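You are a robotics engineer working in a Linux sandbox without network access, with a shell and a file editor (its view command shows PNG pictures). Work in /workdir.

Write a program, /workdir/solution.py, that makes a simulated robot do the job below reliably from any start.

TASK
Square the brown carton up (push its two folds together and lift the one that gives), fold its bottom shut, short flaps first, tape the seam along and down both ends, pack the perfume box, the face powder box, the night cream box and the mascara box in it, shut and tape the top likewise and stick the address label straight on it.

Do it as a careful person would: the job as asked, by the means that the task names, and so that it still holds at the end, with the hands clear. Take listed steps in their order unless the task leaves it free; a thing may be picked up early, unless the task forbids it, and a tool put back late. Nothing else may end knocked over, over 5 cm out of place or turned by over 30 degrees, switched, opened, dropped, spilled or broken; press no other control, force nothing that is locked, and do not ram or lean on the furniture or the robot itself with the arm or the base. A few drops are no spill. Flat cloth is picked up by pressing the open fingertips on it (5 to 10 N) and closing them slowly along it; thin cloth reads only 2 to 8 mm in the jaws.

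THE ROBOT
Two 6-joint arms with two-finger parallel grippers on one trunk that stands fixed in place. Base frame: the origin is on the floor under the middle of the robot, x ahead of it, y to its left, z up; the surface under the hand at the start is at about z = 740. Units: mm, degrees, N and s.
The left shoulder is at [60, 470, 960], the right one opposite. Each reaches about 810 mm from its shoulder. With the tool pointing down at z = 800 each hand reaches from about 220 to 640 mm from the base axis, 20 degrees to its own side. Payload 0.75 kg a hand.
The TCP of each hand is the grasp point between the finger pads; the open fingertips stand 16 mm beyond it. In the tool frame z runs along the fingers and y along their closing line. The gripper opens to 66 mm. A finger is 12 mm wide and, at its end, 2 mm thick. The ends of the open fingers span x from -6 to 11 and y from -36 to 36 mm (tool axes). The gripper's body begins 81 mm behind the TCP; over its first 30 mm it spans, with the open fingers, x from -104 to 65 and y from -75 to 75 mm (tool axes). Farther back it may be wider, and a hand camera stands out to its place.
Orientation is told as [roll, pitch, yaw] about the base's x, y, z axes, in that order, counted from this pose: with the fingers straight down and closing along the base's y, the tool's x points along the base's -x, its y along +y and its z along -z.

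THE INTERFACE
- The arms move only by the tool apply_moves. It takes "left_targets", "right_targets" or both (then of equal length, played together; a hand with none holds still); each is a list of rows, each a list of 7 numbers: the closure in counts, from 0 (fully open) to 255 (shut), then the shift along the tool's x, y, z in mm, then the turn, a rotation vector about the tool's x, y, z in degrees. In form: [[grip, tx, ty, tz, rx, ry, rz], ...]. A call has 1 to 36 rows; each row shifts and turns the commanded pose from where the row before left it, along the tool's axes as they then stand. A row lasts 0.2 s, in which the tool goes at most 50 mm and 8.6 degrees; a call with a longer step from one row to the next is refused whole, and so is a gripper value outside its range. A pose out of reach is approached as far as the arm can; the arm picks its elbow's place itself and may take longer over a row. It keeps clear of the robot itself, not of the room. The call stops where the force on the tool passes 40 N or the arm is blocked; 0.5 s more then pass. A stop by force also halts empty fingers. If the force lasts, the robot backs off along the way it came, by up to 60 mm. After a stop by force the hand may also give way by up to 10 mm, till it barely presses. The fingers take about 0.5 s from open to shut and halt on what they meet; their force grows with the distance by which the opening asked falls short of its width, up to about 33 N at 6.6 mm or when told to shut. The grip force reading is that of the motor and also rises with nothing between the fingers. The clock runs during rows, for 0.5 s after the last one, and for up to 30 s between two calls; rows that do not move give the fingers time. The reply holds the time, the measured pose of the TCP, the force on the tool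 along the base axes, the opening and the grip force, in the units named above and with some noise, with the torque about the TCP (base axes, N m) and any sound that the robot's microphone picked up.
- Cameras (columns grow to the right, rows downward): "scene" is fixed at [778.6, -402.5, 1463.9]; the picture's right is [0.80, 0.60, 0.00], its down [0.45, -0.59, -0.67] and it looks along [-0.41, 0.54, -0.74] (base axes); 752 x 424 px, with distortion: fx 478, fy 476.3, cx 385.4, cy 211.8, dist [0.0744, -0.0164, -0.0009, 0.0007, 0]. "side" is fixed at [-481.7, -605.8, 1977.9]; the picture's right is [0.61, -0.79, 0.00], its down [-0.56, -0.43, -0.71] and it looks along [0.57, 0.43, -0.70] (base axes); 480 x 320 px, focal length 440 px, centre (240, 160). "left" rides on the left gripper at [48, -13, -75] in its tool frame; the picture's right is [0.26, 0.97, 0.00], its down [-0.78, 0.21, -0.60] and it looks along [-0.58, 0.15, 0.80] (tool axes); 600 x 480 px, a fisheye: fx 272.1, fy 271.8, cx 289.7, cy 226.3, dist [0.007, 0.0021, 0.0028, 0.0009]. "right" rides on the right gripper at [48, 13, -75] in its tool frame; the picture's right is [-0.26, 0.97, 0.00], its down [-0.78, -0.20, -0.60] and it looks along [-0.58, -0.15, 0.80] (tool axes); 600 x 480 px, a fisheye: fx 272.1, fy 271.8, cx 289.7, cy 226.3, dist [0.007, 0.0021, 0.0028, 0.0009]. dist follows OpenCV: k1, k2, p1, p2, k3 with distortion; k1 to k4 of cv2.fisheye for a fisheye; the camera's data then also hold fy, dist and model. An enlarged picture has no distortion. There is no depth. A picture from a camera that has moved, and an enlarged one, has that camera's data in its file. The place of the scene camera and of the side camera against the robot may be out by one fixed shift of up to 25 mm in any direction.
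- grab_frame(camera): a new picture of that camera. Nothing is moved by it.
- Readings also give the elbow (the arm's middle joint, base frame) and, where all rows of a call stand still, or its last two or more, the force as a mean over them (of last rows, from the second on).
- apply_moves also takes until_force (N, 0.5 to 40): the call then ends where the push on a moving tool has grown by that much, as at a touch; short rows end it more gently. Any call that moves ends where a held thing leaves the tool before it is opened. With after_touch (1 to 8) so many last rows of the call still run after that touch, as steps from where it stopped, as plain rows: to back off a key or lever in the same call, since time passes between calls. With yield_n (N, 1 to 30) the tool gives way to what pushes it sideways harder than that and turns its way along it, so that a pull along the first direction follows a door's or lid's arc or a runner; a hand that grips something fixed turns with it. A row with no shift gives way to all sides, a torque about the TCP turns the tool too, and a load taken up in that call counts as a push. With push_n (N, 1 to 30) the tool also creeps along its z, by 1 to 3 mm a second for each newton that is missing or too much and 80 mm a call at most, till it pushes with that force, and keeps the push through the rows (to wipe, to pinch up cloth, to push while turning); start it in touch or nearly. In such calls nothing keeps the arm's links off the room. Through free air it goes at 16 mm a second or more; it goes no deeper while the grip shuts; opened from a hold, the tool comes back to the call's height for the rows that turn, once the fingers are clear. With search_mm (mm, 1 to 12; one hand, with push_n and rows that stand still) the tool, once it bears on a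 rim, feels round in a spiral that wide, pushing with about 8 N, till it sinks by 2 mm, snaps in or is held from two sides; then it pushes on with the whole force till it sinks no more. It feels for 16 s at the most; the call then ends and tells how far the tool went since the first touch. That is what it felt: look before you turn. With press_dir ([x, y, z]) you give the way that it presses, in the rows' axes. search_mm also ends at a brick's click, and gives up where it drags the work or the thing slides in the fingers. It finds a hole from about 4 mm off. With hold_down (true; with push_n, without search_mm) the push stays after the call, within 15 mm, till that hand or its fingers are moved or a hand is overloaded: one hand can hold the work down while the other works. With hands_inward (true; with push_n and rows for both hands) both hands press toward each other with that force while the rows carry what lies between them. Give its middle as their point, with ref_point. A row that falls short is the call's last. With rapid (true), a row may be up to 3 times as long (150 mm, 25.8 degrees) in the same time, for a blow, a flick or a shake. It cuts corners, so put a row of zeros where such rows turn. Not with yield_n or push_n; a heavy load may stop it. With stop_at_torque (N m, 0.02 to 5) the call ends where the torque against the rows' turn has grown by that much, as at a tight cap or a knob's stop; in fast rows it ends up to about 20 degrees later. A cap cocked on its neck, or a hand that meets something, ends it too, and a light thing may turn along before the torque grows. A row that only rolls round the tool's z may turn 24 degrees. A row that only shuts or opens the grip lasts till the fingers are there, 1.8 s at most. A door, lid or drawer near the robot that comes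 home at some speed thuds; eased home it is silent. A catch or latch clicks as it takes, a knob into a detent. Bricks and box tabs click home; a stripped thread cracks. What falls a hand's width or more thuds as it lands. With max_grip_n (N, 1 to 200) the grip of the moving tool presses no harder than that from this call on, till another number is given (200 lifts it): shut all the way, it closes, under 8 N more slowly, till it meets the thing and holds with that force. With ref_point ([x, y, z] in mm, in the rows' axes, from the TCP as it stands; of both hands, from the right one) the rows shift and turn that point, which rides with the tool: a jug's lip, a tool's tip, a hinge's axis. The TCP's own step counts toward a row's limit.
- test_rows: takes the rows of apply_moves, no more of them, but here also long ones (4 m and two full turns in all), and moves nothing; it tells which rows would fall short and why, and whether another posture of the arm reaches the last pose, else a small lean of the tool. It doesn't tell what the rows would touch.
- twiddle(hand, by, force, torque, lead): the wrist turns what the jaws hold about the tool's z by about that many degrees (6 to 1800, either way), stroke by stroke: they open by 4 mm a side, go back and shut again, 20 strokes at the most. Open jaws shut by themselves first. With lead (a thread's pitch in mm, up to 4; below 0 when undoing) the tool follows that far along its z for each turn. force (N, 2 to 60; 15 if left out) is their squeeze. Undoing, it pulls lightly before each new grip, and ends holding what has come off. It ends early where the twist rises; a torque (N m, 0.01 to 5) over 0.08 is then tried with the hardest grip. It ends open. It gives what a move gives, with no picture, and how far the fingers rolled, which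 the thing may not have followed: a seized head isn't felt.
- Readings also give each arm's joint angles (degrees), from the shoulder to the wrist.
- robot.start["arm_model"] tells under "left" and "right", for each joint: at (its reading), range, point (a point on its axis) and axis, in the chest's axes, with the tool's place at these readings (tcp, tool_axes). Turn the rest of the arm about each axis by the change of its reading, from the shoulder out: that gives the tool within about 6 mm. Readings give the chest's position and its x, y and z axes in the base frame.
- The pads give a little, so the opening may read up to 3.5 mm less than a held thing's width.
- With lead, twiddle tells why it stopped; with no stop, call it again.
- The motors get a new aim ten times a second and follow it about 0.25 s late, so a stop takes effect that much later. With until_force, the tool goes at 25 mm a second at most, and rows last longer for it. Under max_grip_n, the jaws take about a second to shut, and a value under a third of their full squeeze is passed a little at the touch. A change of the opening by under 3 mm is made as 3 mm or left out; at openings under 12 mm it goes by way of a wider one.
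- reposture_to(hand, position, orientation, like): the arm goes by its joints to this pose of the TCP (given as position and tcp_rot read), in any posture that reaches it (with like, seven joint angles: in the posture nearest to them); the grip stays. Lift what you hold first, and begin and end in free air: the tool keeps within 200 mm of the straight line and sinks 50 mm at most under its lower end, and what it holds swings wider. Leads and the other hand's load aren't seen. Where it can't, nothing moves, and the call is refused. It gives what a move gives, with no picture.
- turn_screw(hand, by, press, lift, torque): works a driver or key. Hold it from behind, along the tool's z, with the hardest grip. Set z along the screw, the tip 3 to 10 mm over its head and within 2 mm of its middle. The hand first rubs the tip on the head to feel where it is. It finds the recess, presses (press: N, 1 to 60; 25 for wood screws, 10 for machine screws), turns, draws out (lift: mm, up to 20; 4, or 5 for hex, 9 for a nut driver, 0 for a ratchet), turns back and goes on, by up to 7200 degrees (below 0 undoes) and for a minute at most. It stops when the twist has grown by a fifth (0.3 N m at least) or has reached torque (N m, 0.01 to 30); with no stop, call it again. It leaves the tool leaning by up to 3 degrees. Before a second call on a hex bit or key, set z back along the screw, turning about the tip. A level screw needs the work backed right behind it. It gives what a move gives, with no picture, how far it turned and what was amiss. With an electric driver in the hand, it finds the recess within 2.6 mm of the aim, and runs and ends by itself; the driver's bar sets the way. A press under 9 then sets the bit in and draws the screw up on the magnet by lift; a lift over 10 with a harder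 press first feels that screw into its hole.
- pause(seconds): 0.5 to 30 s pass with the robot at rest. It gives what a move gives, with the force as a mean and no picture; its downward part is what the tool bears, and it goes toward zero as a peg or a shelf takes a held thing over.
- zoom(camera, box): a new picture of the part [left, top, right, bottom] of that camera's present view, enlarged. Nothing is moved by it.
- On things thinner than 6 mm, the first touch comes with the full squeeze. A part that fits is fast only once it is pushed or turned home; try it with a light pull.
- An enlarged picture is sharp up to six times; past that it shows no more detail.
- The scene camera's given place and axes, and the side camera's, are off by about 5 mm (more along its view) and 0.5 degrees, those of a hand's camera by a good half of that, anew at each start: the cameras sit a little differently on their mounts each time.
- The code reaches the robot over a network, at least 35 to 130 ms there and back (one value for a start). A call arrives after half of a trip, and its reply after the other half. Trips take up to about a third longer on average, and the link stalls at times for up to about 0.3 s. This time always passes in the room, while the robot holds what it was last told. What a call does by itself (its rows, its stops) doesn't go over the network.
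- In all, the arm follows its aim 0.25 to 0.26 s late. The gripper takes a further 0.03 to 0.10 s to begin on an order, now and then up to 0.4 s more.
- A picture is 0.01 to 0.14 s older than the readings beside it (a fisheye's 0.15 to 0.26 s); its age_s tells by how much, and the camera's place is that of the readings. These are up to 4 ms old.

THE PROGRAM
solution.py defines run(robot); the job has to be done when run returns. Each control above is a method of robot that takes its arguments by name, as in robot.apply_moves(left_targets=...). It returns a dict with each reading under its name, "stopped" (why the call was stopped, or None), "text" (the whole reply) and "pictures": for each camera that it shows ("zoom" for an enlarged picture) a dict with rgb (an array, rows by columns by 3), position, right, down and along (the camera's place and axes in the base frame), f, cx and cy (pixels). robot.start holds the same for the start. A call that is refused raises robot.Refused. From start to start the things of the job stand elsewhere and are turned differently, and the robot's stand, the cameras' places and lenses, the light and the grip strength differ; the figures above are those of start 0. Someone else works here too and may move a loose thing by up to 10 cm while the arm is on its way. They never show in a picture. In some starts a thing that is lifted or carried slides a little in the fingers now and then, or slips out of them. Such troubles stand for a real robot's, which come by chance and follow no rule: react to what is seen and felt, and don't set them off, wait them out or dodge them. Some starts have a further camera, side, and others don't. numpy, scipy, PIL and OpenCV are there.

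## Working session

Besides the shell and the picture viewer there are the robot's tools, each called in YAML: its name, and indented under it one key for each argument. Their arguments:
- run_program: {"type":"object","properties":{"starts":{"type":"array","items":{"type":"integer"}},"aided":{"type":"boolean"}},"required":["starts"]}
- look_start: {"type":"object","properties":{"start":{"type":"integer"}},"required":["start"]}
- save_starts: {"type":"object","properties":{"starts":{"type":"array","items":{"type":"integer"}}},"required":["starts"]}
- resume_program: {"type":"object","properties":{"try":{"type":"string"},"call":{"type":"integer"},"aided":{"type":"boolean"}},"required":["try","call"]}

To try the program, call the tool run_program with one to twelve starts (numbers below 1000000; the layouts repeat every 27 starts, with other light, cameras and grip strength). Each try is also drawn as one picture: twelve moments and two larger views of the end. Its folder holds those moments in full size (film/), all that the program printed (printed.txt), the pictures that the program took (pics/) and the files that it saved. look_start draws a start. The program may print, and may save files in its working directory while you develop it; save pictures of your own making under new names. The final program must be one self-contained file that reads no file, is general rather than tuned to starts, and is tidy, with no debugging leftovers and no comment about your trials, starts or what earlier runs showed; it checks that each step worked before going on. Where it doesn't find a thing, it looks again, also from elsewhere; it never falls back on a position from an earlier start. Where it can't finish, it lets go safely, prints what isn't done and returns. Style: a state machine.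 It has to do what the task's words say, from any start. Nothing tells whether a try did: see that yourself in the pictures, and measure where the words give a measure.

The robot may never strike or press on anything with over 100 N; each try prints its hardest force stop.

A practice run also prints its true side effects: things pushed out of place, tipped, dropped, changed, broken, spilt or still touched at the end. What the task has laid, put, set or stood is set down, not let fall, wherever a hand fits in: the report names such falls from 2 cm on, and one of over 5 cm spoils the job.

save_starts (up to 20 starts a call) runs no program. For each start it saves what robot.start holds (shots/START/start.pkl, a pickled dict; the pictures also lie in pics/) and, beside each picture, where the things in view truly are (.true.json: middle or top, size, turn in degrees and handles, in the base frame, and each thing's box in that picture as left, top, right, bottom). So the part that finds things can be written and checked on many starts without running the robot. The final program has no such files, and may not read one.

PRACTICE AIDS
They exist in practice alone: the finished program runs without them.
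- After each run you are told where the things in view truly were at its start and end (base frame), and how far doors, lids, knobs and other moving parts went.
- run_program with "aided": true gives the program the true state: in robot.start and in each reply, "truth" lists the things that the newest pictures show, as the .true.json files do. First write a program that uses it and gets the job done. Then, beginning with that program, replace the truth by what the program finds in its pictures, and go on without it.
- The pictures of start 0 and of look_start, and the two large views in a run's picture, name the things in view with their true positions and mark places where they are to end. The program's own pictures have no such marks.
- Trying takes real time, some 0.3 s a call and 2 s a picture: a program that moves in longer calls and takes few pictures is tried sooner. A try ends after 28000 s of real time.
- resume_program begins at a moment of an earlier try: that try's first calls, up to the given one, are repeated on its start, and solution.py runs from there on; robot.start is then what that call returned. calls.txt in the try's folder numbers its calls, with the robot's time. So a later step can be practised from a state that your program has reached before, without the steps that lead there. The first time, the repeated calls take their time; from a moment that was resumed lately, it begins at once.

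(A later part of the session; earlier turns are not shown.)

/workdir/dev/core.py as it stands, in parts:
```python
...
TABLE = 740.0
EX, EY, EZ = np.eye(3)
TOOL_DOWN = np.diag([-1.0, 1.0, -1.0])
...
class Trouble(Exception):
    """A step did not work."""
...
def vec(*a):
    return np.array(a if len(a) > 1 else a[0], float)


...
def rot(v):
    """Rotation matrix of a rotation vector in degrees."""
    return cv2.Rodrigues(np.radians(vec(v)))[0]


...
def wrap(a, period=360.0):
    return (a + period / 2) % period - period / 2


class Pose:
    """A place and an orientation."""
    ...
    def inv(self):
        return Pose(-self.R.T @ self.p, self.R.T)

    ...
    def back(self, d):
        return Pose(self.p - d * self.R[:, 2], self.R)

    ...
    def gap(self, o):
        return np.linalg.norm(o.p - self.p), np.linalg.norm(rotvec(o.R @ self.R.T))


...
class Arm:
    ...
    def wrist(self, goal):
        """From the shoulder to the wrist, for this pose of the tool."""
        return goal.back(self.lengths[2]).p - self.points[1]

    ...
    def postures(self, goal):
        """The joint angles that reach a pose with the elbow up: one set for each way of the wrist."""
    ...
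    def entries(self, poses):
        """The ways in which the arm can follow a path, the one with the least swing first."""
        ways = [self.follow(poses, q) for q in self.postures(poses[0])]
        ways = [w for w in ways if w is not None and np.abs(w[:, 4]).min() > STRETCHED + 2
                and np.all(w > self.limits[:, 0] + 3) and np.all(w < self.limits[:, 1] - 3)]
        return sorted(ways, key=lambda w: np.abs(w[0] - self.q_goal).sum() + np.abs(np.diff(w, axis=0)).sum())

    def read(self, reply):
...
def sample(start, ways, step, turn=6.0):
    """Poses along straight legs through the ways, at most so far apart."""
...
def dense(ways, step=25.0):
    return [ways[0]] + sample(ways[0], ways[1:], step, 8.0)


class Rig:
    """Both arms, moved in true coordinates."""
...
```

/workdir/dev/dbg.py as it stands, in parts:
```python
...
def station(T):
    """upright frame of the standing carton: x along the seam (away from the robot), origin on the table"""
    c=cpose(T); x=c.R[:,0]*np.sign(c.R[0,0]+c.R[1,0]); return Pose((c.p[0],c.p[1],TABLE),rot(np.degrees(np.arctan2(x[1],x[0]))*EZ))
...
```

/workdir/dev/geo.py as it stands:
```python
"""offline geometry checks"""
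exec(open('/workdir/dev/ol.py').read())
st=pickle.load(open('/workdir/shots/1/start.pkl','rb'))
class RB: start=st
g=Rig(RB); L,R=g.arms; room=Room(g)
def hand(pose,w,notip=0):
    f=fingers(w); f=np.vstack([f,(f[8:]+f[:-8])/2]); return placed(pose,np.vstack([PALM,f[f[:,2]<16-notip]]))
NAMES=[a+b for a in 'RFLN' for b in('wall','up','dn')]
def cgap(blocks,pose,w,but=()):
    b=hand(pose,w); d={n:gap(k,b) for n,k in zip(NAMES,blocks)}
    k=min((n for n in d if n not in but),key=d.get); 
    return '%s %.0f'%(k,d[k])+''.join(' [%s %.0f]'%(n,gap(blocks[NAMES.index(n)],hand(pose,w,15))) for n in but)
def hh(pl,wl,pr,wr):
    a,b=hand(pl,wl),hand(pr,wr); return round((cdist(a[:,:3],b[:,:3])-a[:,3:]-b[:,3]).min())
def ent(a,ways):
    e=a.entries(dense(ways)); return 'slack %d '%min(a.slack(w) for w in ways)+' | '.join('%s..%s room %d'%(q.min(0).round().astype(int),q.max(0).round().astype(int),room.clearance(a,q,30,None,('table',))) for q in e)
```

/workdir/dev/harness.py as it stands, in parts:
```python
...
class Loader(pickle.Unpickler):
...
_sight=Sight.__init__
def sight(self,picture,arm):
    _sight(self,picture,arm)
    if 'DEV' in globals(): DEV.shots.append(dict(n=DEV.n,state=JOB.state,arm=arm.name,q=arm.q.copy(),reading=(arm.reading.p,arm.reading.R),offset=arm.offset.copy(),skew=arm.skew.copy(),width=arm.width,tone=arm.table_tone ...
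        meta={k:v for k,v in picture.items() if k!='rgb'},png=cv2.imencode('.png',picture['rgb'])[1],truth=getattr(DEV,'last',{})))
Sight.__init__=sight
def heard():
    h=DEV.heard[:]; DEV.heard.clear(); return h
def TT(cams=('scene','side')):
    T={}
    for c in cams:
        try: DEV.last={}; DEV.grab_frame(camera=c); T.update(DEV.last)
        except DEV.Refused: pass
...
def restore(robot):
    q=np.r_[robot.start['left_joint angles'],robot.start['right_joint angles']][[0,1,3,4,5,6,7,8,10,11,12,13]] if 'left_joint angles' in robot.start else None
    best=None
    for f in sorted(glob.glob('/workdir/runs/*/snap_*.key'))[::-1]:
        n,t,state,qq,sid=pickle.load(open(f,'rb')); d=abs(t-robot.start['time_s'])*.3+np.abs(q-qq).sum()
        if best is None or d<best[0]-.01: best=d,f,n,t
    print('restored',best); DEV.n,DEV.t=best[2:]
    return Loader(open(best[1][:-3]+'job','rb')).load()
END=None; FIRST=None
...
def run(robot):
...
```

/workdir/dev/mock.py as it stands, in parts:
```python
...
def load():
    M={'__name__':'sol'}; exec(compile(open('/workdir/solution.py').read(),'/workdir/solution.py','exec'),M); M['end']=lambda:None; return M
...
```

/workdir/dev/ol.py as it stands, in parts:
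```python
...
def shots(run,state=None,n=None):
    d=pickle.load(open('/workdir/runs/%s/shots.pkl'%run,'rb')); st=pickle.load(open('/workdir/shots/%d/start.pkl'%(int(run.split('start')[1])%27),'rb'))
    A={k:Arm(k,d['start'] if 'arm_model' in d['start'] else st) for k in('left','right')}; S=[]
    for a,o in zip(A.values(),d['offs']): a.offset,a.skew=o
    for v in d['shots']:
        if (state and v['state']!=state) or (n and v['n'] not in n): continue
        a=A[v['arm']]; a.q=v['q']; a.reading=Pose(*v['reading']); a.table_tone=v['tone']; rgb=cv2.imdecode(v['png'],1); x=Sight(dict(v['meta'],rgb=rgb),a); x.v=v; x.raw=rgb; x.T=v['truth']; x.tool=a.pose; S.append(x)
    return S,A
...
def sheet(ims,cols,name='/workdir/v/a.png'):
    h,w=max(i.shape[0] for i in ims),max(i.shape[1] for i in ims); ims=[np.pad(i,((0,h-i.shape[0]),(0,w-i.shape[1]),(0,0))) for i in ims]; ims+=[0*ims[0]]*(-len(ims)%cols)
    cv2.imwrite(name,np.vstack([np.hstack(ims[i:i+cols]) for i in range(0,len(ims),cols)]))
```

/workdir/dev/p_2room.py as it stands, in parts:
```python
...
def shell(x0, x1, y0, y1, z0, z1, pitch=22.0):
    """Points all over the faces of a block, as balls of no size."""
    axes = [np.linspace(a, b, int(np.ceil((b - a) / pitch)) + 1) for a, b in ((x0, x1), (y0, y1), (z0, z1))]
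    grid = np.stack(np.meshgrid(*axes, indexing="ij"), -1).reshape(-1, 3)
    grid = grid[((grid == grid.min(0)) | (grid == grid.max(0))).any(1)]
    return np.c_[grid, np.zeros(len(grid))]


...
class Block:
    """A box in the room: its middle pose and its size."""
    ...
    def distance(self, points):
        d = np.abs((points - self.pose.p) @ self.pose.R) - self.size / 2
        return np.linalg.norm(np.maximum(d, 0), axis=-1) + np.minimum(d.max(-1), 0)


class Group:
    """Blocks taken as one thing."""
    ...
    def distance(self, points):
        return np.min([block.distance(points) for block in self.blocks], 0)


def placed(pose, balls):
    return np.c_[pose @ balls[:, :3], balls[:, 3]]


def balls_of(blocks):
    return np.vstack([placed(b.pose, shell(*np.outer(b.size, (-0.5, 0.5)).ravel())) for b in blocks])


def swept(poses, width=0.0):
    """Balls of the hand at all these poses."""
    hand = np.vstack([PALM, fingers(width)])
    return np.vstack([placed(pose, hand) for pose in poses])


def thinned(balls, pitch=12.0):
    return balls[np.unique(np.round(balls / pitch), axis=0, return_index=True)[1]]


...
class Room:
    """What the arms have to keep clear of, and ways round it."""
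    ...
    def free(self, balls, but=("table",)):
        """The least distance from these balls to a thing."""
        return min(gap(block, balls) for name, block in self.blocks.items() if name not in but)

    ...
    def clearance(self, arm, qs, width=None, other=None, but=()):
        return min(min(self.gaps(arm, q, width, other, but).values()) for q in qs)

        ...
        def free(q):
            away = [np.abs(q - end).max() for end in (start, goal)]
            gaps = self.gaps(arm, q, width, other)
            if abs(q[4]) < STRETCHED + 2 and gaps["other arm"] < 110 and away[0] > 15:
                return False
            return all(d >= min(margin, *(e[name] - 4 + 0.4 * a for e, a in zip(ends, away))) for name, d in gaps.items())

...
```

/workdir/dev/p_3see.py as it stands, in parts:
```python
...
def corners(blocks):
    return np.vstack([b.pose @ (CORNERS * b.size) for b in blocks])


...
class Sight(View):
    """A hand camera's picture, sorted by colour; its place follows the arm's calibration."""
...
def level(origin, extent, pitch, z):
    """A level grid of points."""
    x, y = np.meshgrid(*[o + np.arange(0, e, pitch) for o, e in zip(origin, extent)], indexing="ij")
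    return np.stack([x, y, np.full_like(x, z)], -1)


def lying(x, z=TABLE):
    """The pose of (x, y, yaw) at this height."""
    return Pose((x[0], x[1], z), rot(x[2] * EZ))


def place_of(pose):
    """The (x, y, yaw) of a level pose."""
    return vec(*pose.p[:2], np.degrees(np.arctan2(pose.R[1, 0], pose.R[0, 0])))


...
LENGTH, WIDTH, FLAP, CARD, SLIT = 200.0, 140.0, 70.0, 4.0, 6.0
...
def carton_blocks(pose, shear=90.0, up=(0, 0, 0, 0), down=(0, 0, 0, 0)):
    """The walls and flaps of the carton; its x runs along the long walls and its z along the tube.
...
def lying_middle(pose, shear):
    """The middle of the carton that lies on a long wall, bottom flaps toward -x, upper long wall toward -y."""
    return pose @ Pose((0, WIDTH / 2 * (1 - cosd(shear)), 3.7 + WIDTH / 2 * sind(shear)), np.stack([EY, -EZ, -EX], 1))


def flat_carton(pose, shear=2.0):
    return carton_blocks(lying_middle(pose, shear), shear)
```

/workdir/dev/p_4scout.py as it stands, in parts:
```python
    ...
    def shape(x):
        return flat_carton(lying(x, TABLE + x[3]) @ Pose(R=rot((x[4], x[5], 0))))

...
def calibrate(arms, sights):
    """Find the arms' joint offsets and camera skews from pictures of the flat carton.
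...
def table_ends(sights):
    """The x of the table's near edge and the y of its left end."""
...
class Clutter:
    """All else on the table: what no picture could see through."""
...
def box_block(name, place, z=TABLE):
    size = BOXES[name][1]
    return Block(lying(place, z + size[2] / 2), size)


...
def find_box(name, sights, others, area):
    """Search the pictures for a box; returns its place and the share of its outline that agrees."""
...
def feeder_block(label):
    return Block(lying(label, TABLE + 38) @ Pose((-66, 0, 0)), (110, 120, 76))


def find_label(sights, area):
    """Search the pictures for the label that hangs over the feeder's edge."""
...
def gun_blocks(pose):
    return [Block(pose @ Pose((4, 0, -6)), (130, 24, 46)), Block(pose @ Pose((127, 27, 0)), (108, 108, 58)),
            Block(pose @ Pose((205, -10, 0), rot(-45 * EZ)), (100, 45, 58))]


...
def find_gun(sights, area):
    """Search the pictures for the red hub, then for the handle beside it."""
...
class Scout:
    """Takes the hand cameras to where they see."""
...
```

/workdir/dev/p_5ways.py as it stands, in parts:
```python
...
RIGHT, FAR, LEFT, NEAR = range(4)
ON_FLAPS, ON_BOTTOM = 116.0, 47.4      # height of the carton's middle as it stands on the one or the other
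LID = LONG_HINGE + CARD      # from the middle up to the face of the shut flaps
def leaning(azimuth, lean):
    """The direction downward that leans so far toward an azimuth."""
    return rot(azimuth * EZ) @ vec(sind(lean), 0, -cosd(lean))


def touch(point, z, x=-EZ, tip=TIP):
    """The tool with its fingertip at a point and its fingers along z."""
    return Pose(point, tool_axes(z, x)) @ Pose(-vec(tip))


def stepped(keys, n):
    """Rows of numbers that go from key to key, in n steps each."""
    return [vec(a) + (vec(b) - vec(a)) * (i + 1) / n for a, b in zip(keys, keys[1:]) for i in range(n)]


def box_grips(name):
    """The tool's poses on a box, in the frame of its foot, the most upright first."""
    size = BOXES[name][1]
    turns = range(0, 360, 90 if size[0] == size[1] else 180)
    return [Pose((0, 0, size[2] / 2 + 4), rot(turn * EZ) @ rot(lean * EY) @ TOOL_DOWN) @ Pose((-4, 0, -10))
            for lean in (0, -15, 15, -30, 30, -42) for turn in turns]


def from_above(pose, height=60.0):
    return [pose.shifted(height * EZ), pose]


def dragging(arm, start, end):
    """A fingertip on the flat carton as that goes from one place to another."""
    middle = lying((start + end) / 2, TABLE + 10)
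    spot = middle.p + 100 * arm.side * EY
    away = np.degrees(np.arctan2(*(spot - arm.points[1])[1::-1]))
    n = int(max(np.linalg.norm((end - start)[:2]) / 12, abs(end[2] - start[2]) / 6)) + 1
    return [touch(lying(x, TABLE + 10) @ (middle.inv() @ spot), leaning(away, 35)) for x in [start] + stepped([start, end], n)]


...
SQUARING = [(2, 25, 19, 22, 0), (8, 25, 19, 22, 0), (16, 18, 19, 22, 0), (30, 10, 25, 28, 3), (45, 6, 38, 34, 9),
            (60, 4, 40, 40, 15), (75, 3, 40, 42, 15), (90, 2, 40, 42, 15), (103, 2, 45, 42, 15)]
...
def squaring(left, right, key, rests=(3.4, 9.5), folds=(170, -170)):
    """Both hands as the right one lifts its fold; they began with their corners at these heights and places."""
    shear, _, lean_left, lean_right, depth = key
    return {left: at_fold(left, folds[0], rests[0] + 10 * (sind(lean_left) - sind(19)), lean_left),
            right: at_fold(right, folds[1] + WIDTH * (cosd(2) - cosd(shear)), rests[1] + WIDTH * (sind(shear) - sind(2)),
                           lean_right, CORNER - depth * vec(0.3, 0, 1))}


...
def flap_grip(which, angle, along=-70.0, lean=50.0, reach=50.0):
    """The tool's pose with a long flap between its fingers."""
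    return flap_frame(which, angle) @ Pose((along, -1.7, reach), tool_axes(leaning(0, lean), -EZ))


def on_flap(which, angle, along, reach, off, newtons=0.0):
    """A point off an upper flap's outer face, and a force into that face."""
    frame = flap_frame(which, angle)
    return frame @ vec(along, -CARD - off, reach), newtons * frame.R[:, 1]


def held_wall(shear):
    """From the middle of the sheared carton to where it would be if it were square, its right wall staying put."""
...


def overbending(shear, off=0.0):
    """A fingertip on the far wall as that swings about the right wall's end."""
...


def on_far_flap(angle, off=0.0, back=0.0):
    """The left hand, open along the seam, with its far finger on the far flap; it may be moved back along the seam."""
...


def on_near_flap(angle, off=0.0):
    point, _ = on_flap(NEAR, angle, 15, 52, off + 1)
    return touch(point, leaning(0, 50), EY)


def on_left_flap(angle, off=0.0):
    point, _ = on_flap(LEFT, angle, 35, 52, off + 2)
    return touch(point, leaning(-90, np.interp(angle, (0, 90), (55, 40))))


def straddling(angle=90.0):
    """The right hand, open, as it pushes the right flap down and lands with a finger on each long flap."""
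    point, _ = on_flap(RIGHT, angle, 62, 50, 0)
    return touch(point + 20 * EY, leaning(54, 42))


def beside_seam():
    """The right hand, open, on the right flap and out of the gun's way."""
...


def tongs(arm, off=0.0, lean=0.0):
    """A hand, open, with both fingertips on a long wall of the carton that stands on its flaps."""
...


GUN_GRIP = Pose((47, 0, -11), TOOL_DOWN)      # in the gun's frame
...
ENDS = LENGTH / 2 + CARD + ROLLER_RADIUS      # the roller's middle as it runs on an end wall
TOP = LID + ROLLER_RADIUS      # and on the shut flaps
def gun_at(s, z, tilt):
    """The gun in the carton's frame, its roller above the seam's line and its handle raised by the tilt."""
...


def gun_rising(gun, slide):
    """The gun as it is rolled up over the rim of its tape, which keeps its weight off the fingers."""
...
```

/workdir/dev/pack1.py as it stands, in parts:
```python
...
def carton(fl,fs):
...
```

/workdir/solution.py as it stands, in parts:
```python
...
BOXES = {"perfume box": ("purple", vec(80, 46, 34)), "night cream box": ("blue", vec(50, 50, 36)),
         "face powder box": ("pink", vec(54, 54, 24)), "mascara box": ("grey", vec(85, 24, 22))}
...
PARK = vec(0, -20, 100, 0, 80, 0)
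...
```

```bash
cd /workdir && cat > /tmp/a.py <<'E'
exec(open('/workdir/dev/geo.py').read())
ST=[(385,40,24),(405,70,24),(430,40,20),(430,100,16),(455,60,14),(400,110,30)]
def q5(a,f,mid):
    o=[]
    for s in ST:
        C=lying(s,TABLE+mid); W=[C@w for w in f]; e=a.entries(dense(W)) if min(map(a.slack,W))>4 else []
        o.append('%3d/%3d'%max((np.abs(q[:,4]).min(),room.clearance(a,q,30,None,('table',))) for q in e) if e else '   -   ')
    return ' '.join(o)
for mid,l0 in((ON_FLAPS,0),(ON_BOTTOM,-35)):
  for lean in (40,50,58,65): print(mid,'grip',lean,q5(R,[flap_grip(RIGHT,l0,-70,lean).back(50)]+[flap_grip(RIGHT,f,-70,lean) for f in(l0,20,40,65)],mid))
  for az,lean in((-90,25),(-90,35),(-120,35),(-135,45)):
    P=lambda f,o=0:touch(on_flap(LEFT,f,0,52,o+2)[0],leaning(az,lean))
    print(mid,'left',az,lean,q5(L,[P(l0,30)]+[P(f) for f in(l0,45,90)],mid),[hh(P(a),0,flap_grip(RIGHT,b),3) for a,b in((30,38),(60,38),(90,38),(90,65))],hh(P(90),0,straddling(60),66),hh(P(90),0,straddling(90),66))
  print('near',q5(R,[on_near_flap(0,30)]+[on_near_flap(f) for f in(0,45,90,108)],mid))
  print('far ',q5(L,[on_far_flap(0,30)]+[on_far_flap(f) for f in(0,45,90,108)],mid))
  print('hold',q5(R,[straddling(f) for f in(25,60,90)]+[beside_seam()],mid))
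  K=[(-ENDS-20,LID-54,80),(-ENDS,LID-54,80),(-ENDS,LID+20,80),(-55,TOP,78),(15,TOP,60),(98,TOP,28),(ENDS,LID,25),(ENDS,LID-50,25),(ENDS,LID-40,60)]
  print('gun ',q5(L,[gun_at(*k)@GUN_GRIP for k in K],mid),[round(np.hypot(*L.wrist(lying(s,TABLE+mid)@gun_at(*K[7])@GUN_GRIP)[:2])) for s in ST])
F=lying((463,42,0))
for sh in (36,46):
  M=lying_middle(F,sh); B=carton_blocks(M,sh)
  for al,lean,r in((-44,55,55),(-35,55,57),(-30,50,57),(-20,50,57),(-30,45,57)):
    G=M@held_wall(sh)@flap_grip(RIGHT,0,al,lean,r); print(sh,al,lean,r,cgap(B,G,24,['Rup']),cgap(B,G.back(25),24,['Rup']),cgap(B,G,3,['Rup']),swept([G],24)[:,2].min().round(),ent(R,[G.back(45),G]))
print(cgap(carton_blocks(Pose()),flap_grip(RIGHT,0,-30,50,57),3,['Rup']))
E
python3 /tmp/a.py
```

```text
116.0 grip 40  39/ 56  41/ 69  41/ 89    -       -     40/ 66
116.0 grip 50  35/ 48  36/ 62  36/ 82    -     44/104  33/ 61
116.0 grip 58  36/ 43  36/ 58  37/ 78  46/ 77  44/ 96  31/ 58
116.0 grip 65  41/ 40  39/ 57  40/ 76  48/ 74  46/ 86  34/ 58
116.0 left -90 25  43/179  43/191  49/211  48/213  53/220  40/185 [10, 11, 20, 12] 7 4
116.0 left -90 35  29/166  30/179  35/200  38/203  42/225  26/173 [15, 10, 19, 9] 18 9
116.0 left -120 35  49/185  51/201  58/217  61/225  66/208  47/189 [57, 46, 54, 38] 8 4
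116.0 left -135 45  61/186  64/203  70/203  75/211  80/189  59/190 [93, 80, 75, 64] 8 6
near  36/ 71  37/ 84  38/ 98  48/ 96  45/112  34/ 86
far   65/187  64/201    -     65/193    -     60/196
hold  40/188  47/167  44/176    -     46/159    -   
gun     -     29/105  30/112  39/114    -       -    [518, 530, 583, 591, 634, 485]
47.4 grip 40    -       -       -       -       -       -   
47.4 grip 50    -       -       -       -       -       -   
47.4 grip 58  30/ 21  28/ 24  29/ 24    -     31/ 30  22/ 24
47.4 grip 65  41/ 14  38/ 15  39/ 15  40/ 15  40/ 19  32/ 15
47.4 left -90 25  27/109  28/122  33/148  37/156  40/182  25/110 [10, 11, 20, 12] 7 4
47.4 left -90 35  17/ 97  20/110  25/137  29/147  33/174  15/ 97 [15, 10, 19, 9] 18 9
47.4 left -120 35  40/118  43/133  49/166  53/179  58/195  39/114 [57, 46, 54, 38] 8 4
47.4 left -135 45  55/131  58/149  64/186  69/196  74/175  53/125 [93, 80, 75, 64] 8 6
near  34/ 26  34/ 45  35/ 46  44/ 45  41/ 53  31/ 45
far   55/145  54/163  61/169  55/190    -     49/156
hold  33/171  39/152  36/160  41/130  39/148    -   
gun   41/ 34  42/ 37    -       -       -       -    [518, 530, 583, 591, 634, 485]
36 -44 55 55 Nup -0 [Rup 10] Nup -1 [Rup 10] Nup 1 [Rup -0] 753.0 slack 258 [ 54  46 121  -1 -86 -90]..[ 54  47 130  -1 -78 -90] room -14
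36 -35 55 57 Nup 0 [Rup 10] Nup -0 [Rup 10] Nup 1 [Rup -0] 753.0 slack 252 [ 56  46 120   1 -85 -90]..[ 56  47 129   1 -77 -90] room -16
36 -30 50 57 Nup 1 [Rup 10] Nup 2 [Rup 10] Nup 0 [Rup -0] 753.0 slack 247 [  59   46  119 -171   76   88]..[  60   47  128 -169   84   89] room -24 | [ 59  46 119   9 -84 -92]..[ 60  47 128  11 -76 -91] room -24
36 -20 50 57 Nup 1 [Rup 9] Nup 6 [Rup 10] Nup 2 [Rup -0] 753.0 slack 239 [  60   46  117 -170   75   87]..[  61   48  126 -168   82   88] room -24 | [ 60  46 117  10 -82 -93]..[ 61  48 126  12 -75 -92] room -24
36 -30 45 57 Nup 1 [Rup 10] Nup 5 [Rup 10] Nup 2 [Rup -0] 753.0 slack 243 [  62   46  118 -162   76   86]..[  65   48  127 -160   83   88] room -30 | [ 62  46 118  18 -83 -94]..[ 64  48 127  20 -76 -92] room -30
46 -44 55 55 Nup -2 [Rup 10] Nup -0 [Rup 10] Nup -0 [Rup -0] 771.0 slack 252 [ 56  42 120   1 -81 -90]..[ 56  44 129   1 -74 -90] room -13
46 -35 55 57 Nup -2 [Rup 10] Nup 2 [Rup 10] Nup -1 [Rup -0] 771.0 slack 246 [ 57  42 118   2 -80 -91]..[ 57  44 128   2 -73 -90] room -13
46 -30 50 57 Nup 2 [Rup 10] Nup 6 [Rup 10] Nup 1 [Rup -0] 771.0 slack 240 [  60   43  117 -169   72   87]..[  62   45  127 -168   79   88] room -13 | [ 60  43 117  11 -79 -93]..[ 62  45 127  12 -72 -92] room -13
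46 -20 50 57 Nup 1 [Rup 9] Nup 7 [Rup 10] Nup 2 [Rup -0] 771.0 slack 232 [  61   43  115 -168   71   86]..[  63   45  125 -167   78   87] room -13 | [ 61  43 115  12 -78 -94]..[ 63  45 125  13 -71 -93] room -13
46 -30 45 57 Nup 3 [Rup 10] Nup 8 [Rup 10] Nup 3 [Rup -0] 771.0 slack 236 [  63   43  116 -161   72   84]..[  66   45  125 -159   79   86] room -26 | [ 63  43 116  19 -79 -96]..[ 66  45 125  21 -72 -94] room -26
Nup 8 [Rup -0]
```

```bash
cd /workdir && python3 - <<'E'
import re
s=open('dev/p_5ways.py').read()
a=s.index('def box_grips'); b=s.index('def from_above')
s=s[:a]+'''def box_grip(name, lean, turn=0.0, shift=0.0):
    """The tool's pose on a box, in the frame of its foot; the fingers lean toward its x."""
    hand = Pose((shift, 0, BOXES[name][1][2] / 2 + 4), rot(-lean * EY) @ TOOL_DOWN) @ Pose((-4, 0, -10))
    return Pose(R=rot(turn * EZ)) @ hand


def box_turns(name):
    """The turns after which a box looks the same."""
    length, width, _ = BOXES[name][1]
    return range(0, 360, 90 if length == width else 180)


def bearing(arm, point):
    """The direction from the arm's shoulder to a point."""
    return np.degrees(np.arctan2(point[1] - arm.points[1][1], point[0] - arm.points[1][0]))


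'''+s[b:]
s=s.replace('''    away = np.degrees(np.arctan2(*(spot - arm.points[1])[1::-1]))
''','').replace("leaning(away, 35)) for x in [start] + stepped([start, end], n)]","leaning(bearing(arm, spot), 35))\n            for x in [start] + stepped([start, end], n)]")
a=s.index('def on_near_flap'); b=s.index('def straddling')
s=s[:a]+'''def on_near_flap(angle, off=0.0):
    point, _ = on_flap(NEAR, angle, -15, np.interp(angle, (50, 90), (52, 43)), off + 1)
    return touch(point, leaning(0, 50), EY)


def on_left_flap(angle, off=0.0):
    point, _ = on_flap(LEFT, angle, 10, 52, off + 2)
    return touch(point, leaning(-115, 38))


'''+s[b:]
s+='''

def gun_aloft(gun):
    """The gun upright and nose down, above the place where it lay."""
    grip = gun @ GUN_GRIP.p
    return lying((grip[0] + 60, min(grip[1], 330), place_of(gun)[2]), TABLE + 100) @ Pose((130, 0, 0)) @ gun_at(0, 0, 50)


TAPING = [(-ENDS - 20, LID - 54, 80), (-ENDS, LID - 54, 80), (-ENDS, LID + 20, 80), (-55, TOP, 78), (15, TOP, 60),
          (98, TOP, 28), (ENDS, LID, 25), (ENDS, LID - 50, 25), (ENDS, LID - 40, 60), (ENDS + 35, LID - 30, 60)]
"""The roller's place along the seam and its height, and the gun's tilt."""


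def tipping(share):
    """The carton's middle, from where it stood on its flaps to where it lies on its far end."""
    return Pose((0, 0, np.interp(share, (0, 0.25, 0.75, 1), (ON_FLAPS, 160, 160, LENGTH / 2 + CARD))),
                rot(np.interp(share, (0.15, 0.85), (0, 90)) * EY))


def righting(share):
    """The middle of the carton, now with its open end up, from where it lay on one end to where it stands."""
    return Pose((0, 0, np.interp(share, (0, 0.2, 0.6, 0.8, 1), (LENGTH / 2 + CARD, 130, 125, 75, ON_BOTTOM + 2))),
                rot(np.interp(share, (0.15, 0.85), (-90, 0)) * EY))


def lifting_grip(angle=0.0):
    """The right hand on the flap by which it stands the carton up."""
    return flap_grip(RIGHT, angle, -30, 52, 57)


def righting_grip(angle=0.0):
    """The left hand on the flap by which it sets the carton on its bottom."""
    return flap_grip(LEFT, angle, -35, 35, 52)


def spreading(angle):
    """The right hand, shut, inside the right flap."""
    point, _ = on_flap(RIGHT, angle, 0, 52, -CARD - 3)
    return touch(point, leaning(15, 42))


def turning_place(station):
    """Where the carton is stood up, before it is turned to the station."""
    return vec(station[0] + 25, station[1] - 10, 90)
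'''
open('dev/p_5ways.py','w').write(s)
E
cat > dev/p_5yplan.py <<'E'


# ---------------------------------------------------------------- sharing out the table

def station_work(left, right):
    """Each hand's poses at the station, in its frame, and the balls of the carton and the gun as they move there."""
    poses, things = {left: [], right: []}, []
    for middle, wide in ((Pose(ON_FLAPS * EZ), 0), (Pose(ON_BOTTOM * EZ), -35)):
        guns = [middle @ gun_at(*key) for key in TAPING]
        poses[left] += [gun @ GUN_GRIP for gun in guns]
        poses[left] += [middle @ p for p in (on_far_flap(0, 25), on_far_flap(108), on_left_flap(wide, 25), on_left_flap(90))]
        poses[right] += [middle @ p for p in (on_near_flap(0, 25), on_near_flap(108), straddling(), beside_seam(),
                                              flap_grip(RIGHT, wide, lean=60), flap_grip(RIGHT, 65, lean=60))]
        things += carton_blocks(middle, up=(2 * wide, 0, 2 * wide, 0), down=(90 * bool(wide),) * 4)
        things += [block for gun in guns for block in gun_blocks(gun)]
    for share in np.linspace(0, 1, 9):
        things += carton_blocks(tipping(share), up=(90,) * 4)
        poses[left] += [tipping(share) @ tongs(left, 15), righting(share) @ righting_grip()]
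        poses[right].append(tipping(share) @ tongs(right, 15))
    poses[left].append(righting(1) @ righting_grip(-70))
    return poses, balls_of(things)


def squaring_work(left, right):
    """The same for squaring the carton and taking it up, in the frame of the flat carton."""
    poses = {arm: [squaring(left, right, key, folds=(182, -182))[arm] for key in SQUARING] for arm in (left, right)}
    poses[right].append(lying_middle(Pose(), 44) @ held_wall(44) @ lifting_grip())
    return poses, balls_of(flat_carton(Pose()))


def standing_work(left, right):
    """The same for bending the standing carton true, in its frame."""
    middle, shears = Pose(ON_FLAPS * EZ), (40, 65, 90, 115, 138)
    poses = {left: [middle @ overbending(shear, 20) for shear in shears], right: [middle @ lifting_grip()]}
    return poses, balls_of([b for shear in shears for b in carton_blocks(middle @ held_wall(shear).inv(), shear)])


class Work:
    """What a piece of work sweeps, to be tried at several places."""

    def __init__(self, poses, balls):
        self.poses = poses
        self.balls = thinned(np.vstack([balls] + [swept(p, 30) for p in poses.values()]))

    def at(self, place):
        return placed(lying(place), self.balls)

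    def slack(self, place):
        frame = lying(place)
        return min(arm.slack(frame @ pose) for arm, poses in self.poses.items() for pose in poses)


class Plan:
    """Where the carton is squared, where it is packed, how it gets there and where the boxes wait."""

    def __init__(self, rig, room, edge, flat, gun):
        self.rig, self.room, self.edge = rig, room, edge
        packing, opening_up, standing = (Work(*work(*rig.arms)) for work in (station_work, squaring_work, standing_work))
        self.station = self.best(product(range(375, 490, 10), range(30, 200, 15), range(12, 50, 4)), (405, 70, 24),
                                 lambda x: self.station_margins(x, packing, standing))
        self.square = self.best(product(range(450, 550, 10), range(-15, 125, 15), range(-20, 21, 5)), (490, 40, 0),
                                lambda x: self.square_margins(x, opening_up))
        self.slide = next((s for s in (0, 40, 80) if gap(room.blocks["wall"], self.gun_sweep(gun, s)) > 25), 120)
        self.busy = np.vstack([packing.at(self.station), standing.at(turning_place(self.station)), opening_up.at(self.square),
                               self.gun_sweep(gun, self.slide), self.drag_sweep(self.drag_stops(flat))])
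        self.busy = self.busy[self.busy[:, 2] - self.busy[:, 3] < TABLE + 70]

    @staticmethod
    def best(places, liked, margins):
        """The place whose least margin is greatest, and that lies near the one liked."""
        def cost(x):
            return 0.04 * np.linalg.norm((vec(x) - liked) * (1, 1, 3))

        best, worth = None, -np.inf
        for place in sorted(places, key=cost):
            least = 15.0
            for margin in margins(vec(place)):
                least = min(least, margin)
                if least - cost(place) <= worth:
                    break
            else:
                best, worth = vec(place), least - cost(place)
        print("   best", best, vec(list(margins(best))).round())  # DEV
        return best

    def station_margins(self, place, packing, standing):
        left = self.rig.left
        near, far = (lying(place, TABLE + ON_FLAPS) @ gun_at(*TAPING[i]) @ GUN_GRIP for i in (1, 7))
        yield place[0] - self.edge - 65
        yield 545 - np.hypot(*left.wrist(far)[:2])      # farther out the shoulder does not lift the gun
        yield 2 * (175 - min([np.abs(q - left.offset)[5] for q in left.postures(near)] + [180]))
        yield packing.slack(place) - 5
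        yield self.room.free(packing.at(place))
        yield self.room.free(standing.at(turning_place(place)))

    def square_margins(self, place, work):
        yield place[0] - self.edge - 95
        yield work.slack(place) - 10
        yield self.room.free(work.at(place))

    @staticmethod
    def gun_sweep(gun, slide):
        poses = gun_rising(gun, slide)
        poses = poses[::3] + sample(poses[-1], [gun_aloft(gun)], 40, 15)
        return np.vstack([swept([p @ GUN_GRIP for p in poses], 66)] + [balls_of(gun_blocks(p)) for p in poses])

    @staticmethod
    def drag_sweep(stops):
        rim = shell(-116, 116, -172, 172, 10, 10, 15)
        rim = rim[(np.abs(rim[:, :2]) > (115, 171)).any(1)]
        return np.vstack([placed(lying(x), rim) for x in stepped(stops, 8)])

    def drag_stops(self, flat):
        """The places by way of which the flat carton gets to where it is squared."""
        goal = vec(*self.square[:2], flat[2] + wrap(self.square[2] - flat[2]))

        def by_way_of(p):
            return [flat, vec(*p, flat[2]), vec(*p, goal[2]), goal]

        ways = [[flat, goal]] + [by_way_of((flat + goal)[:2] / 2 + d) for d in product(range(-90, 91, 30), repeat=2)]
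        ways = [way for way in ways if way[1][0] > self.edge + 70 and abs(way[1][1] - 40) < 130]
        return max(ways, key=lambda way: min(self.room.free(self.drag_sweep(way), ("table", "carton", *BOXES)), 12)
                   - 0.02 * np.linalg.norm(np.diff(way, axis=0)[:, :2], axis=1).sum() - 0.3 * len(way))

    def waiting_room(self, name, place):
        """By how much a box at this place keeps out of the work and can be taken by the left hand."""
        left, block = self.rig.left, box_block(name, place)
        hands = [lying(place) @ box_grip(name, 15, turn) for turn in box_turns(name)]
        yield min(left.slack(lying(place) @ box_grip(name, 0)), 330 - left.slack(hands[0]) + 60) - 20
        yield corners([block])[:, 0].min() - self.edge - 5
        yield gap(block, self.busy)
        yield min(gap(self.room.blocks[other], balls_of([block])) for other in self.room.blocks
                  if other not in ("table", "carton", name)) - 8
        yield max(self.room.free(swept([hand], 66), ("table", "carton", name)) for hand in hands)

    def waiting_place(self, name):
        places = [(x, y, bearing(self.rig.left, (x, y)) + turn)
                  for x, y, turn in product(range(250, 660, 15), range(120, 640, 15), (0, -45, 45))]
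        return self.best(places, (250, 450, 0), lambda x: self.waiting_room(name, x))
E
cat > dev/p_6job.py <<'E'


# ---------------------------------------------------------------- the job

class Job:
    """The state machine: each state does one step, checks it and names the next state."""

    def __init__(self, robot):
        self.rig = Rig(robot)
        self.left, self.right = self.rig.arms
        self.room = Room(self.rig)
        self.scout = Scout(self.rig, self.room)
        self.state = "survey"

    # ---- finding out where things are

    def survey(self):
        self.room.blocks.update(things=Block(Pose((700, 0, TABLE)), (1000, 3000, 200)),
                                poster=Block(Pose((880, 0, 900)), (400, 3000, 400)))
        round_carton, beside = self.scout.survey()
        self.flat, shares = calibrate(self.rig.arms, round_carton)
        print("flat", self.flat, shares.min())  # DEV
        for arm in self.rig.arms:
            arm.q_goal = arm.q + arm.offset
            if sum(s.arm is arm and share > 0.6 for s, share in zip(round_carton, shares)) < 6:
                raise Trouble("the pictures of the flat carton do not agree")
        self.sights = round_carton + beside
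        for s in self.sights:
            s.place()
        return "find_things"

    def find_things(self):
        sights, blocks = self.sights, self.room.blocks
        edge, end = table_ends(sights)
        area = vec(edge + 8, end - 1080), vec(520, 1070)

        def sure(name, found, least):
            print(name, found[0], round(found[1], 2))  # DEV
            if found[1] < least:
                raise Trouble("the %s is not to be seen" % name)
            return found[0]

        self.gun = lying(sure("tape gun", find_gun(sights, area), 0.3), GUN_Z)
        self.label = sure("label", find_label(sights, area), 0.25)
        known = {"carton": flat_carton(lying(self.flat)), "gun": gun_blocks(self.gun),
                 "feeder": [feeder_block(self.label), Block(lying(self.label, LABEL_Z), LABEL + 4)]}
        self.boxes = {}
        for name in BOXES:
            self.boxes[name] = lying(sure(name, find_box(name, sights, sum(known.values(), []), area), 0.5))
            known[name] = [box_block(name, place_of(self.boxes[name]))]
        del blocks["things"], blocks["poster"]
        blocks.update(clutter=Clutter(sights, sum(known.values(), []), edge, end), gun=Group(known["gun"]),
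                      feeder=Group(known["feeder"]), wall=Block(Pose((500, end + 140, 1000)), (2000, 200, 1000)))
        self.plan = Plan(self.rig, self.room, edge, self.flat, self.gun)
        blocks.update({name: Group(known[name]) for name in ("carton", *BOXES)})
        self.sights = []
        return "clear"
E
python3 - <<'E'
s=open('/workdir/dev/harness.py').read()
s=s.replace("Sight.__init__=sight\n","""Sight.__init__=sight
def _get(s): return s.png,s.meta,s.arm,s.q,s.mount,s.hidden.astype(bool).tobytes()[:0],s.w
def _set(s,v): s.later=v
def wake(s):
    png,meta,arm,q,mount,_,w=s.later; keep=arm.q,arm.width; arm.q,arm.width=q,w; _sight(s,dict(meta,rgb=cv2.imdecode(png,1)),arm); arm.q,arm.width=keep; s.mount=mount; s.place(); s.png,s.meta,s.w=png,meta,w
Sight.__getstate__=_get; Sight.__setstate__=_set
""")
s=s.replace("    if 'DEV' in globals(): DEV.shots","    self.png,self.meta,self.w=cv2.imencode('.png',picture['rgb'])[1],{k:v for k,v in picture.items() if k!='rgb'},arm.width\n    if 'DEV' in globals(): DEV.shots").replace("png=cv2.imencode('.png',picture['rgb'])[1],truth","png=self.png,truth")
s=s.replace("    return Loader(open(best[1][:-3]+'job','rb')).load()","    job=Loader(open(best[1][:-3]+'job','rb')).load()\n    for x in getattr(job,'sights',[]): wake(x)\n    return job")
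open('/workdir/dev/harness.py','w').write(s)
E
cat > dev/offjob.py <<'E'
"""offline job from a recorded survey: job=offjob('073_start6')"""
exec(open('/workdir/dev/ol.py').read())
def offjob(run):
    S,A=shots(run,'survey')
    class RB: start=pickle.load(open('/workdir/shots/%d/start.pkl'%(int(run.split('start')[1])%27),'rb'))
    j=Job(RB)
    for a in j.rig.arms: a.offset,a.skew=A[a.name].offset,A[a.name].skew; a.q_goal=PARK.copy()
    for s in S: s.place()
    j.flat=vec(list(map(float,[l for l in open('/workdir/runs/%s/printed.txt'%run) if l.startswith('flat')][0].split('[')[1].split(']')[0].split())))
    j.sights=S; j.room.blocks.update(things=None,poster=None); j.find_things(); return j
def topview(j,extra=()):
    P=level((150,-500),(650,1250),2.,TABLE+10); im=np.full(P.shape[:2]+(3,),200,np.uint8); im[P[...,0]<j.plan.edge]=120
    for n,b in j.room.blocks.items():
        if n!='table': im[(b.distance(P.reshape(-1,3))<0).reshape(P.shape[:2])]={'carton':(90,150,200),'gun':(0,0,200),'feeder':(40,40,40),'clutter':(0,120,0)}.get(n,(200,0,200))
    px=lambda p:tuple(np.int32((vec(p[:2])-(150,-500))/2)[::-1].tolist())
    for b in j.plan.busy:
        if b[2]-b[3]<TABLE+45: cv2.circle(im,px(b),0,(255,0,0),-1)
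    for x,(a,b) in [(j.plan.station,(100,70)),(j.plan.square,(116,170))]+list(extra): cv2.polylines(im,[np.int32([px(lying(x)@(u*a,v*b,0)) for u,v in((1,1),(1,-1),(-1,-1),(-1,1))])],True,(0,255,255),1)
    return im[::-1,::-1].copy()
E
cat > /tmp/a.py <<'E'
exec(open('/workdir/dev/offjob.py').read()); ims=[]
for n in (6,22,18,12):
    t=time.time(); j=offjob('073_start%d'%n); print(n,'edge',j.plan.edge,'slide',j.plan.slide,j.plan.drag_stops(j.flat),round(time.time()-t)); ex=[]
    for name in BOXES:
        m=vec(list(j.plan.waiting_room(name,place_of(j.boxes[name])))); print(name,m.round())
        if m.min()<5:
            p=j.plan.waiting_place(name); ex.append((p,BOXES[name][1][:2]/2)); j.room.blocks[name]=box_block(name,p)
    print(round(time.time()-t)); ims.append(topview(j,ex))
sheet(ims,2)
E
python3 /tmp/a.py
```

```text
tape gun [414.8 453.4   6.1] 0.85
label [ 511.9 -189.1  209.4] 0.69
perfume box [444.4 319.1 122.1] 0.94
night cream box [646.7 289.   62.6] 0.94
face powder box [ 318.8 -192.6   72.5] 0.86
mascara box [365.5 -95.2  49. ] 0.84
   best [385.  90.  28.] [56. 61. 10. 15. 12. 73.]
   best [480. 105. -10.] [121.  10.   4.]
6 edge 264.0 slide 40 [array([480.7,  94.3,  78.9]), array([450.4,  99.7,  78.9]), array([450.4,  99.7, -10. ]), array([480., 105., -10.])] 7
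perfume box [176. 135. -10.  71.  81.]
   best [355.  375.  -17.9] [23. 41. 24. 26. 16.]
night cream box [-29. 344.  16.  30.  31.]
   best [325.  585.  -21.5] [20. 24. 75. 41. 54.]
face powder box [-122.   16.   62.    4.   38.]
   best [415.  570.   15.7] [ 82. 113.  30.  18.  25.]
mascara box [-55.  60. -10.  94.  67.]
   best [490.  375.  -12.5] [142. 177.  14.  39.  15.]
10
tape gun [362.5 517.6   3.7] 0.79
label [ 544.4 -142.1  158.7] 0.68
perfume box [349.1 405.1   8.1] 0.97
night cream box [472.3 395.5  51.3] 0.98
face powder box [ 446.8 -124.8   33.1] 0.81
mascara box [341.  -91.1  18.2] 0.81
   best [395.  90.  24.] [ 58.  29. 318.  15.  15.  87.]
   best [470.  90.   0.] [103.  11.   7.]
22 edge 272.0 slide 40 [array([508.9, 131.2,  -0.6]), array([470.,  90.,  -0.])] 6
perfume box [14. 29. 35.  3.  6.]
   best [355.  375.  -17.8] [24. 33. 19. 19. 35.]
night cream box [162. 160.  -6.  30.  44.]
   best [325.  300.  -32.6] [29. 13. 20. 19. 40.]
face powder box [-124.  132.   -5.   29.   34.]
   best [430.  435.   -5.4] [ 86. 124.  15.  17.  25.]
mascara box [-42.  20. -10. 111. 102.]
   best [520.  420.   -6.2] [119. 199.  15.  13.  21.]
9
tape gun [473.8 525.2  -6.6] 0.77
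label [ 586.7 -145.8  172.9] 0.82
perfume box [443.4 374.6 156.4] 0.92
night cream box [560.2 351.8  45.4] 0.96
face powder box [ 376.2 -169.2   24.2] 0.93
mascara box [ 510.  -186.6   38.9] 0.9
   best [395.  30.  32.] [ 26.  60. 342.  15.  11.  81.]
   best [480.  45.  -5.] [81. 44. 14.]
18 edge 304.0 slide 40 [array([422.1,  75. ,  11. ]), array([480.,  45.,  -5.])] 5
perfume box [194.  89.   3.  36.  77.]
   best [370.  450.   -3.7] [25. 20. 40. 42. 40.]
night cream box [ 69. 216.  -1.   3.  39.]
   best [355.  540.   13.3] [17. 16. 27. 19. 24.]
face powder box [-128.   32.   -6.   53.   64.]
   best [370.  360.  -19.5] [43. 27. 51. 25. 49.]
mascara box [-210.  160.   18.   36.   22.]
   best [370.  270.   12.2] [99. 17. 20. 31. 20.]
7
tape gun [331.5 394.9   0.4] 0.77
label [ 513.5 -236.3  177.1] 0.71
perfume box [304.8 271.5   0.5] 0.94
night cream box [404.3 299.8  12.5] 0.98
face powder box [562.7 -58.8  53.5] 0.93
mascara box [ 417.1 -292.4   29.2] 0.92
   best [375.  75.  32.] [ 90.  90. 348.  12.   8.  52.]
   best [480.  30.  -5.] [165.  54.   5.]
12 edge 220.0 slide 0 [array([395.7,  37.3,   0.2]), array([480.,  30.,  -5.])] 6
perfume box [42. 40. 23. 26. 47.]
night cream box [110. 149.   0.  26.  20.]
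   best [355.  555.   16.1] [21. 99. 26. 21. 27.]
face powder box [-143.  300.  -12.   44.   44.]
   best [430.  570.   15.1] [ 97. 172.  24.  16.  28.]
mascara box [-256.  149.   46.    7.    0.]
   best [415.  300.  -25.6] [107. 146.  16.  22.  20.]
9
```

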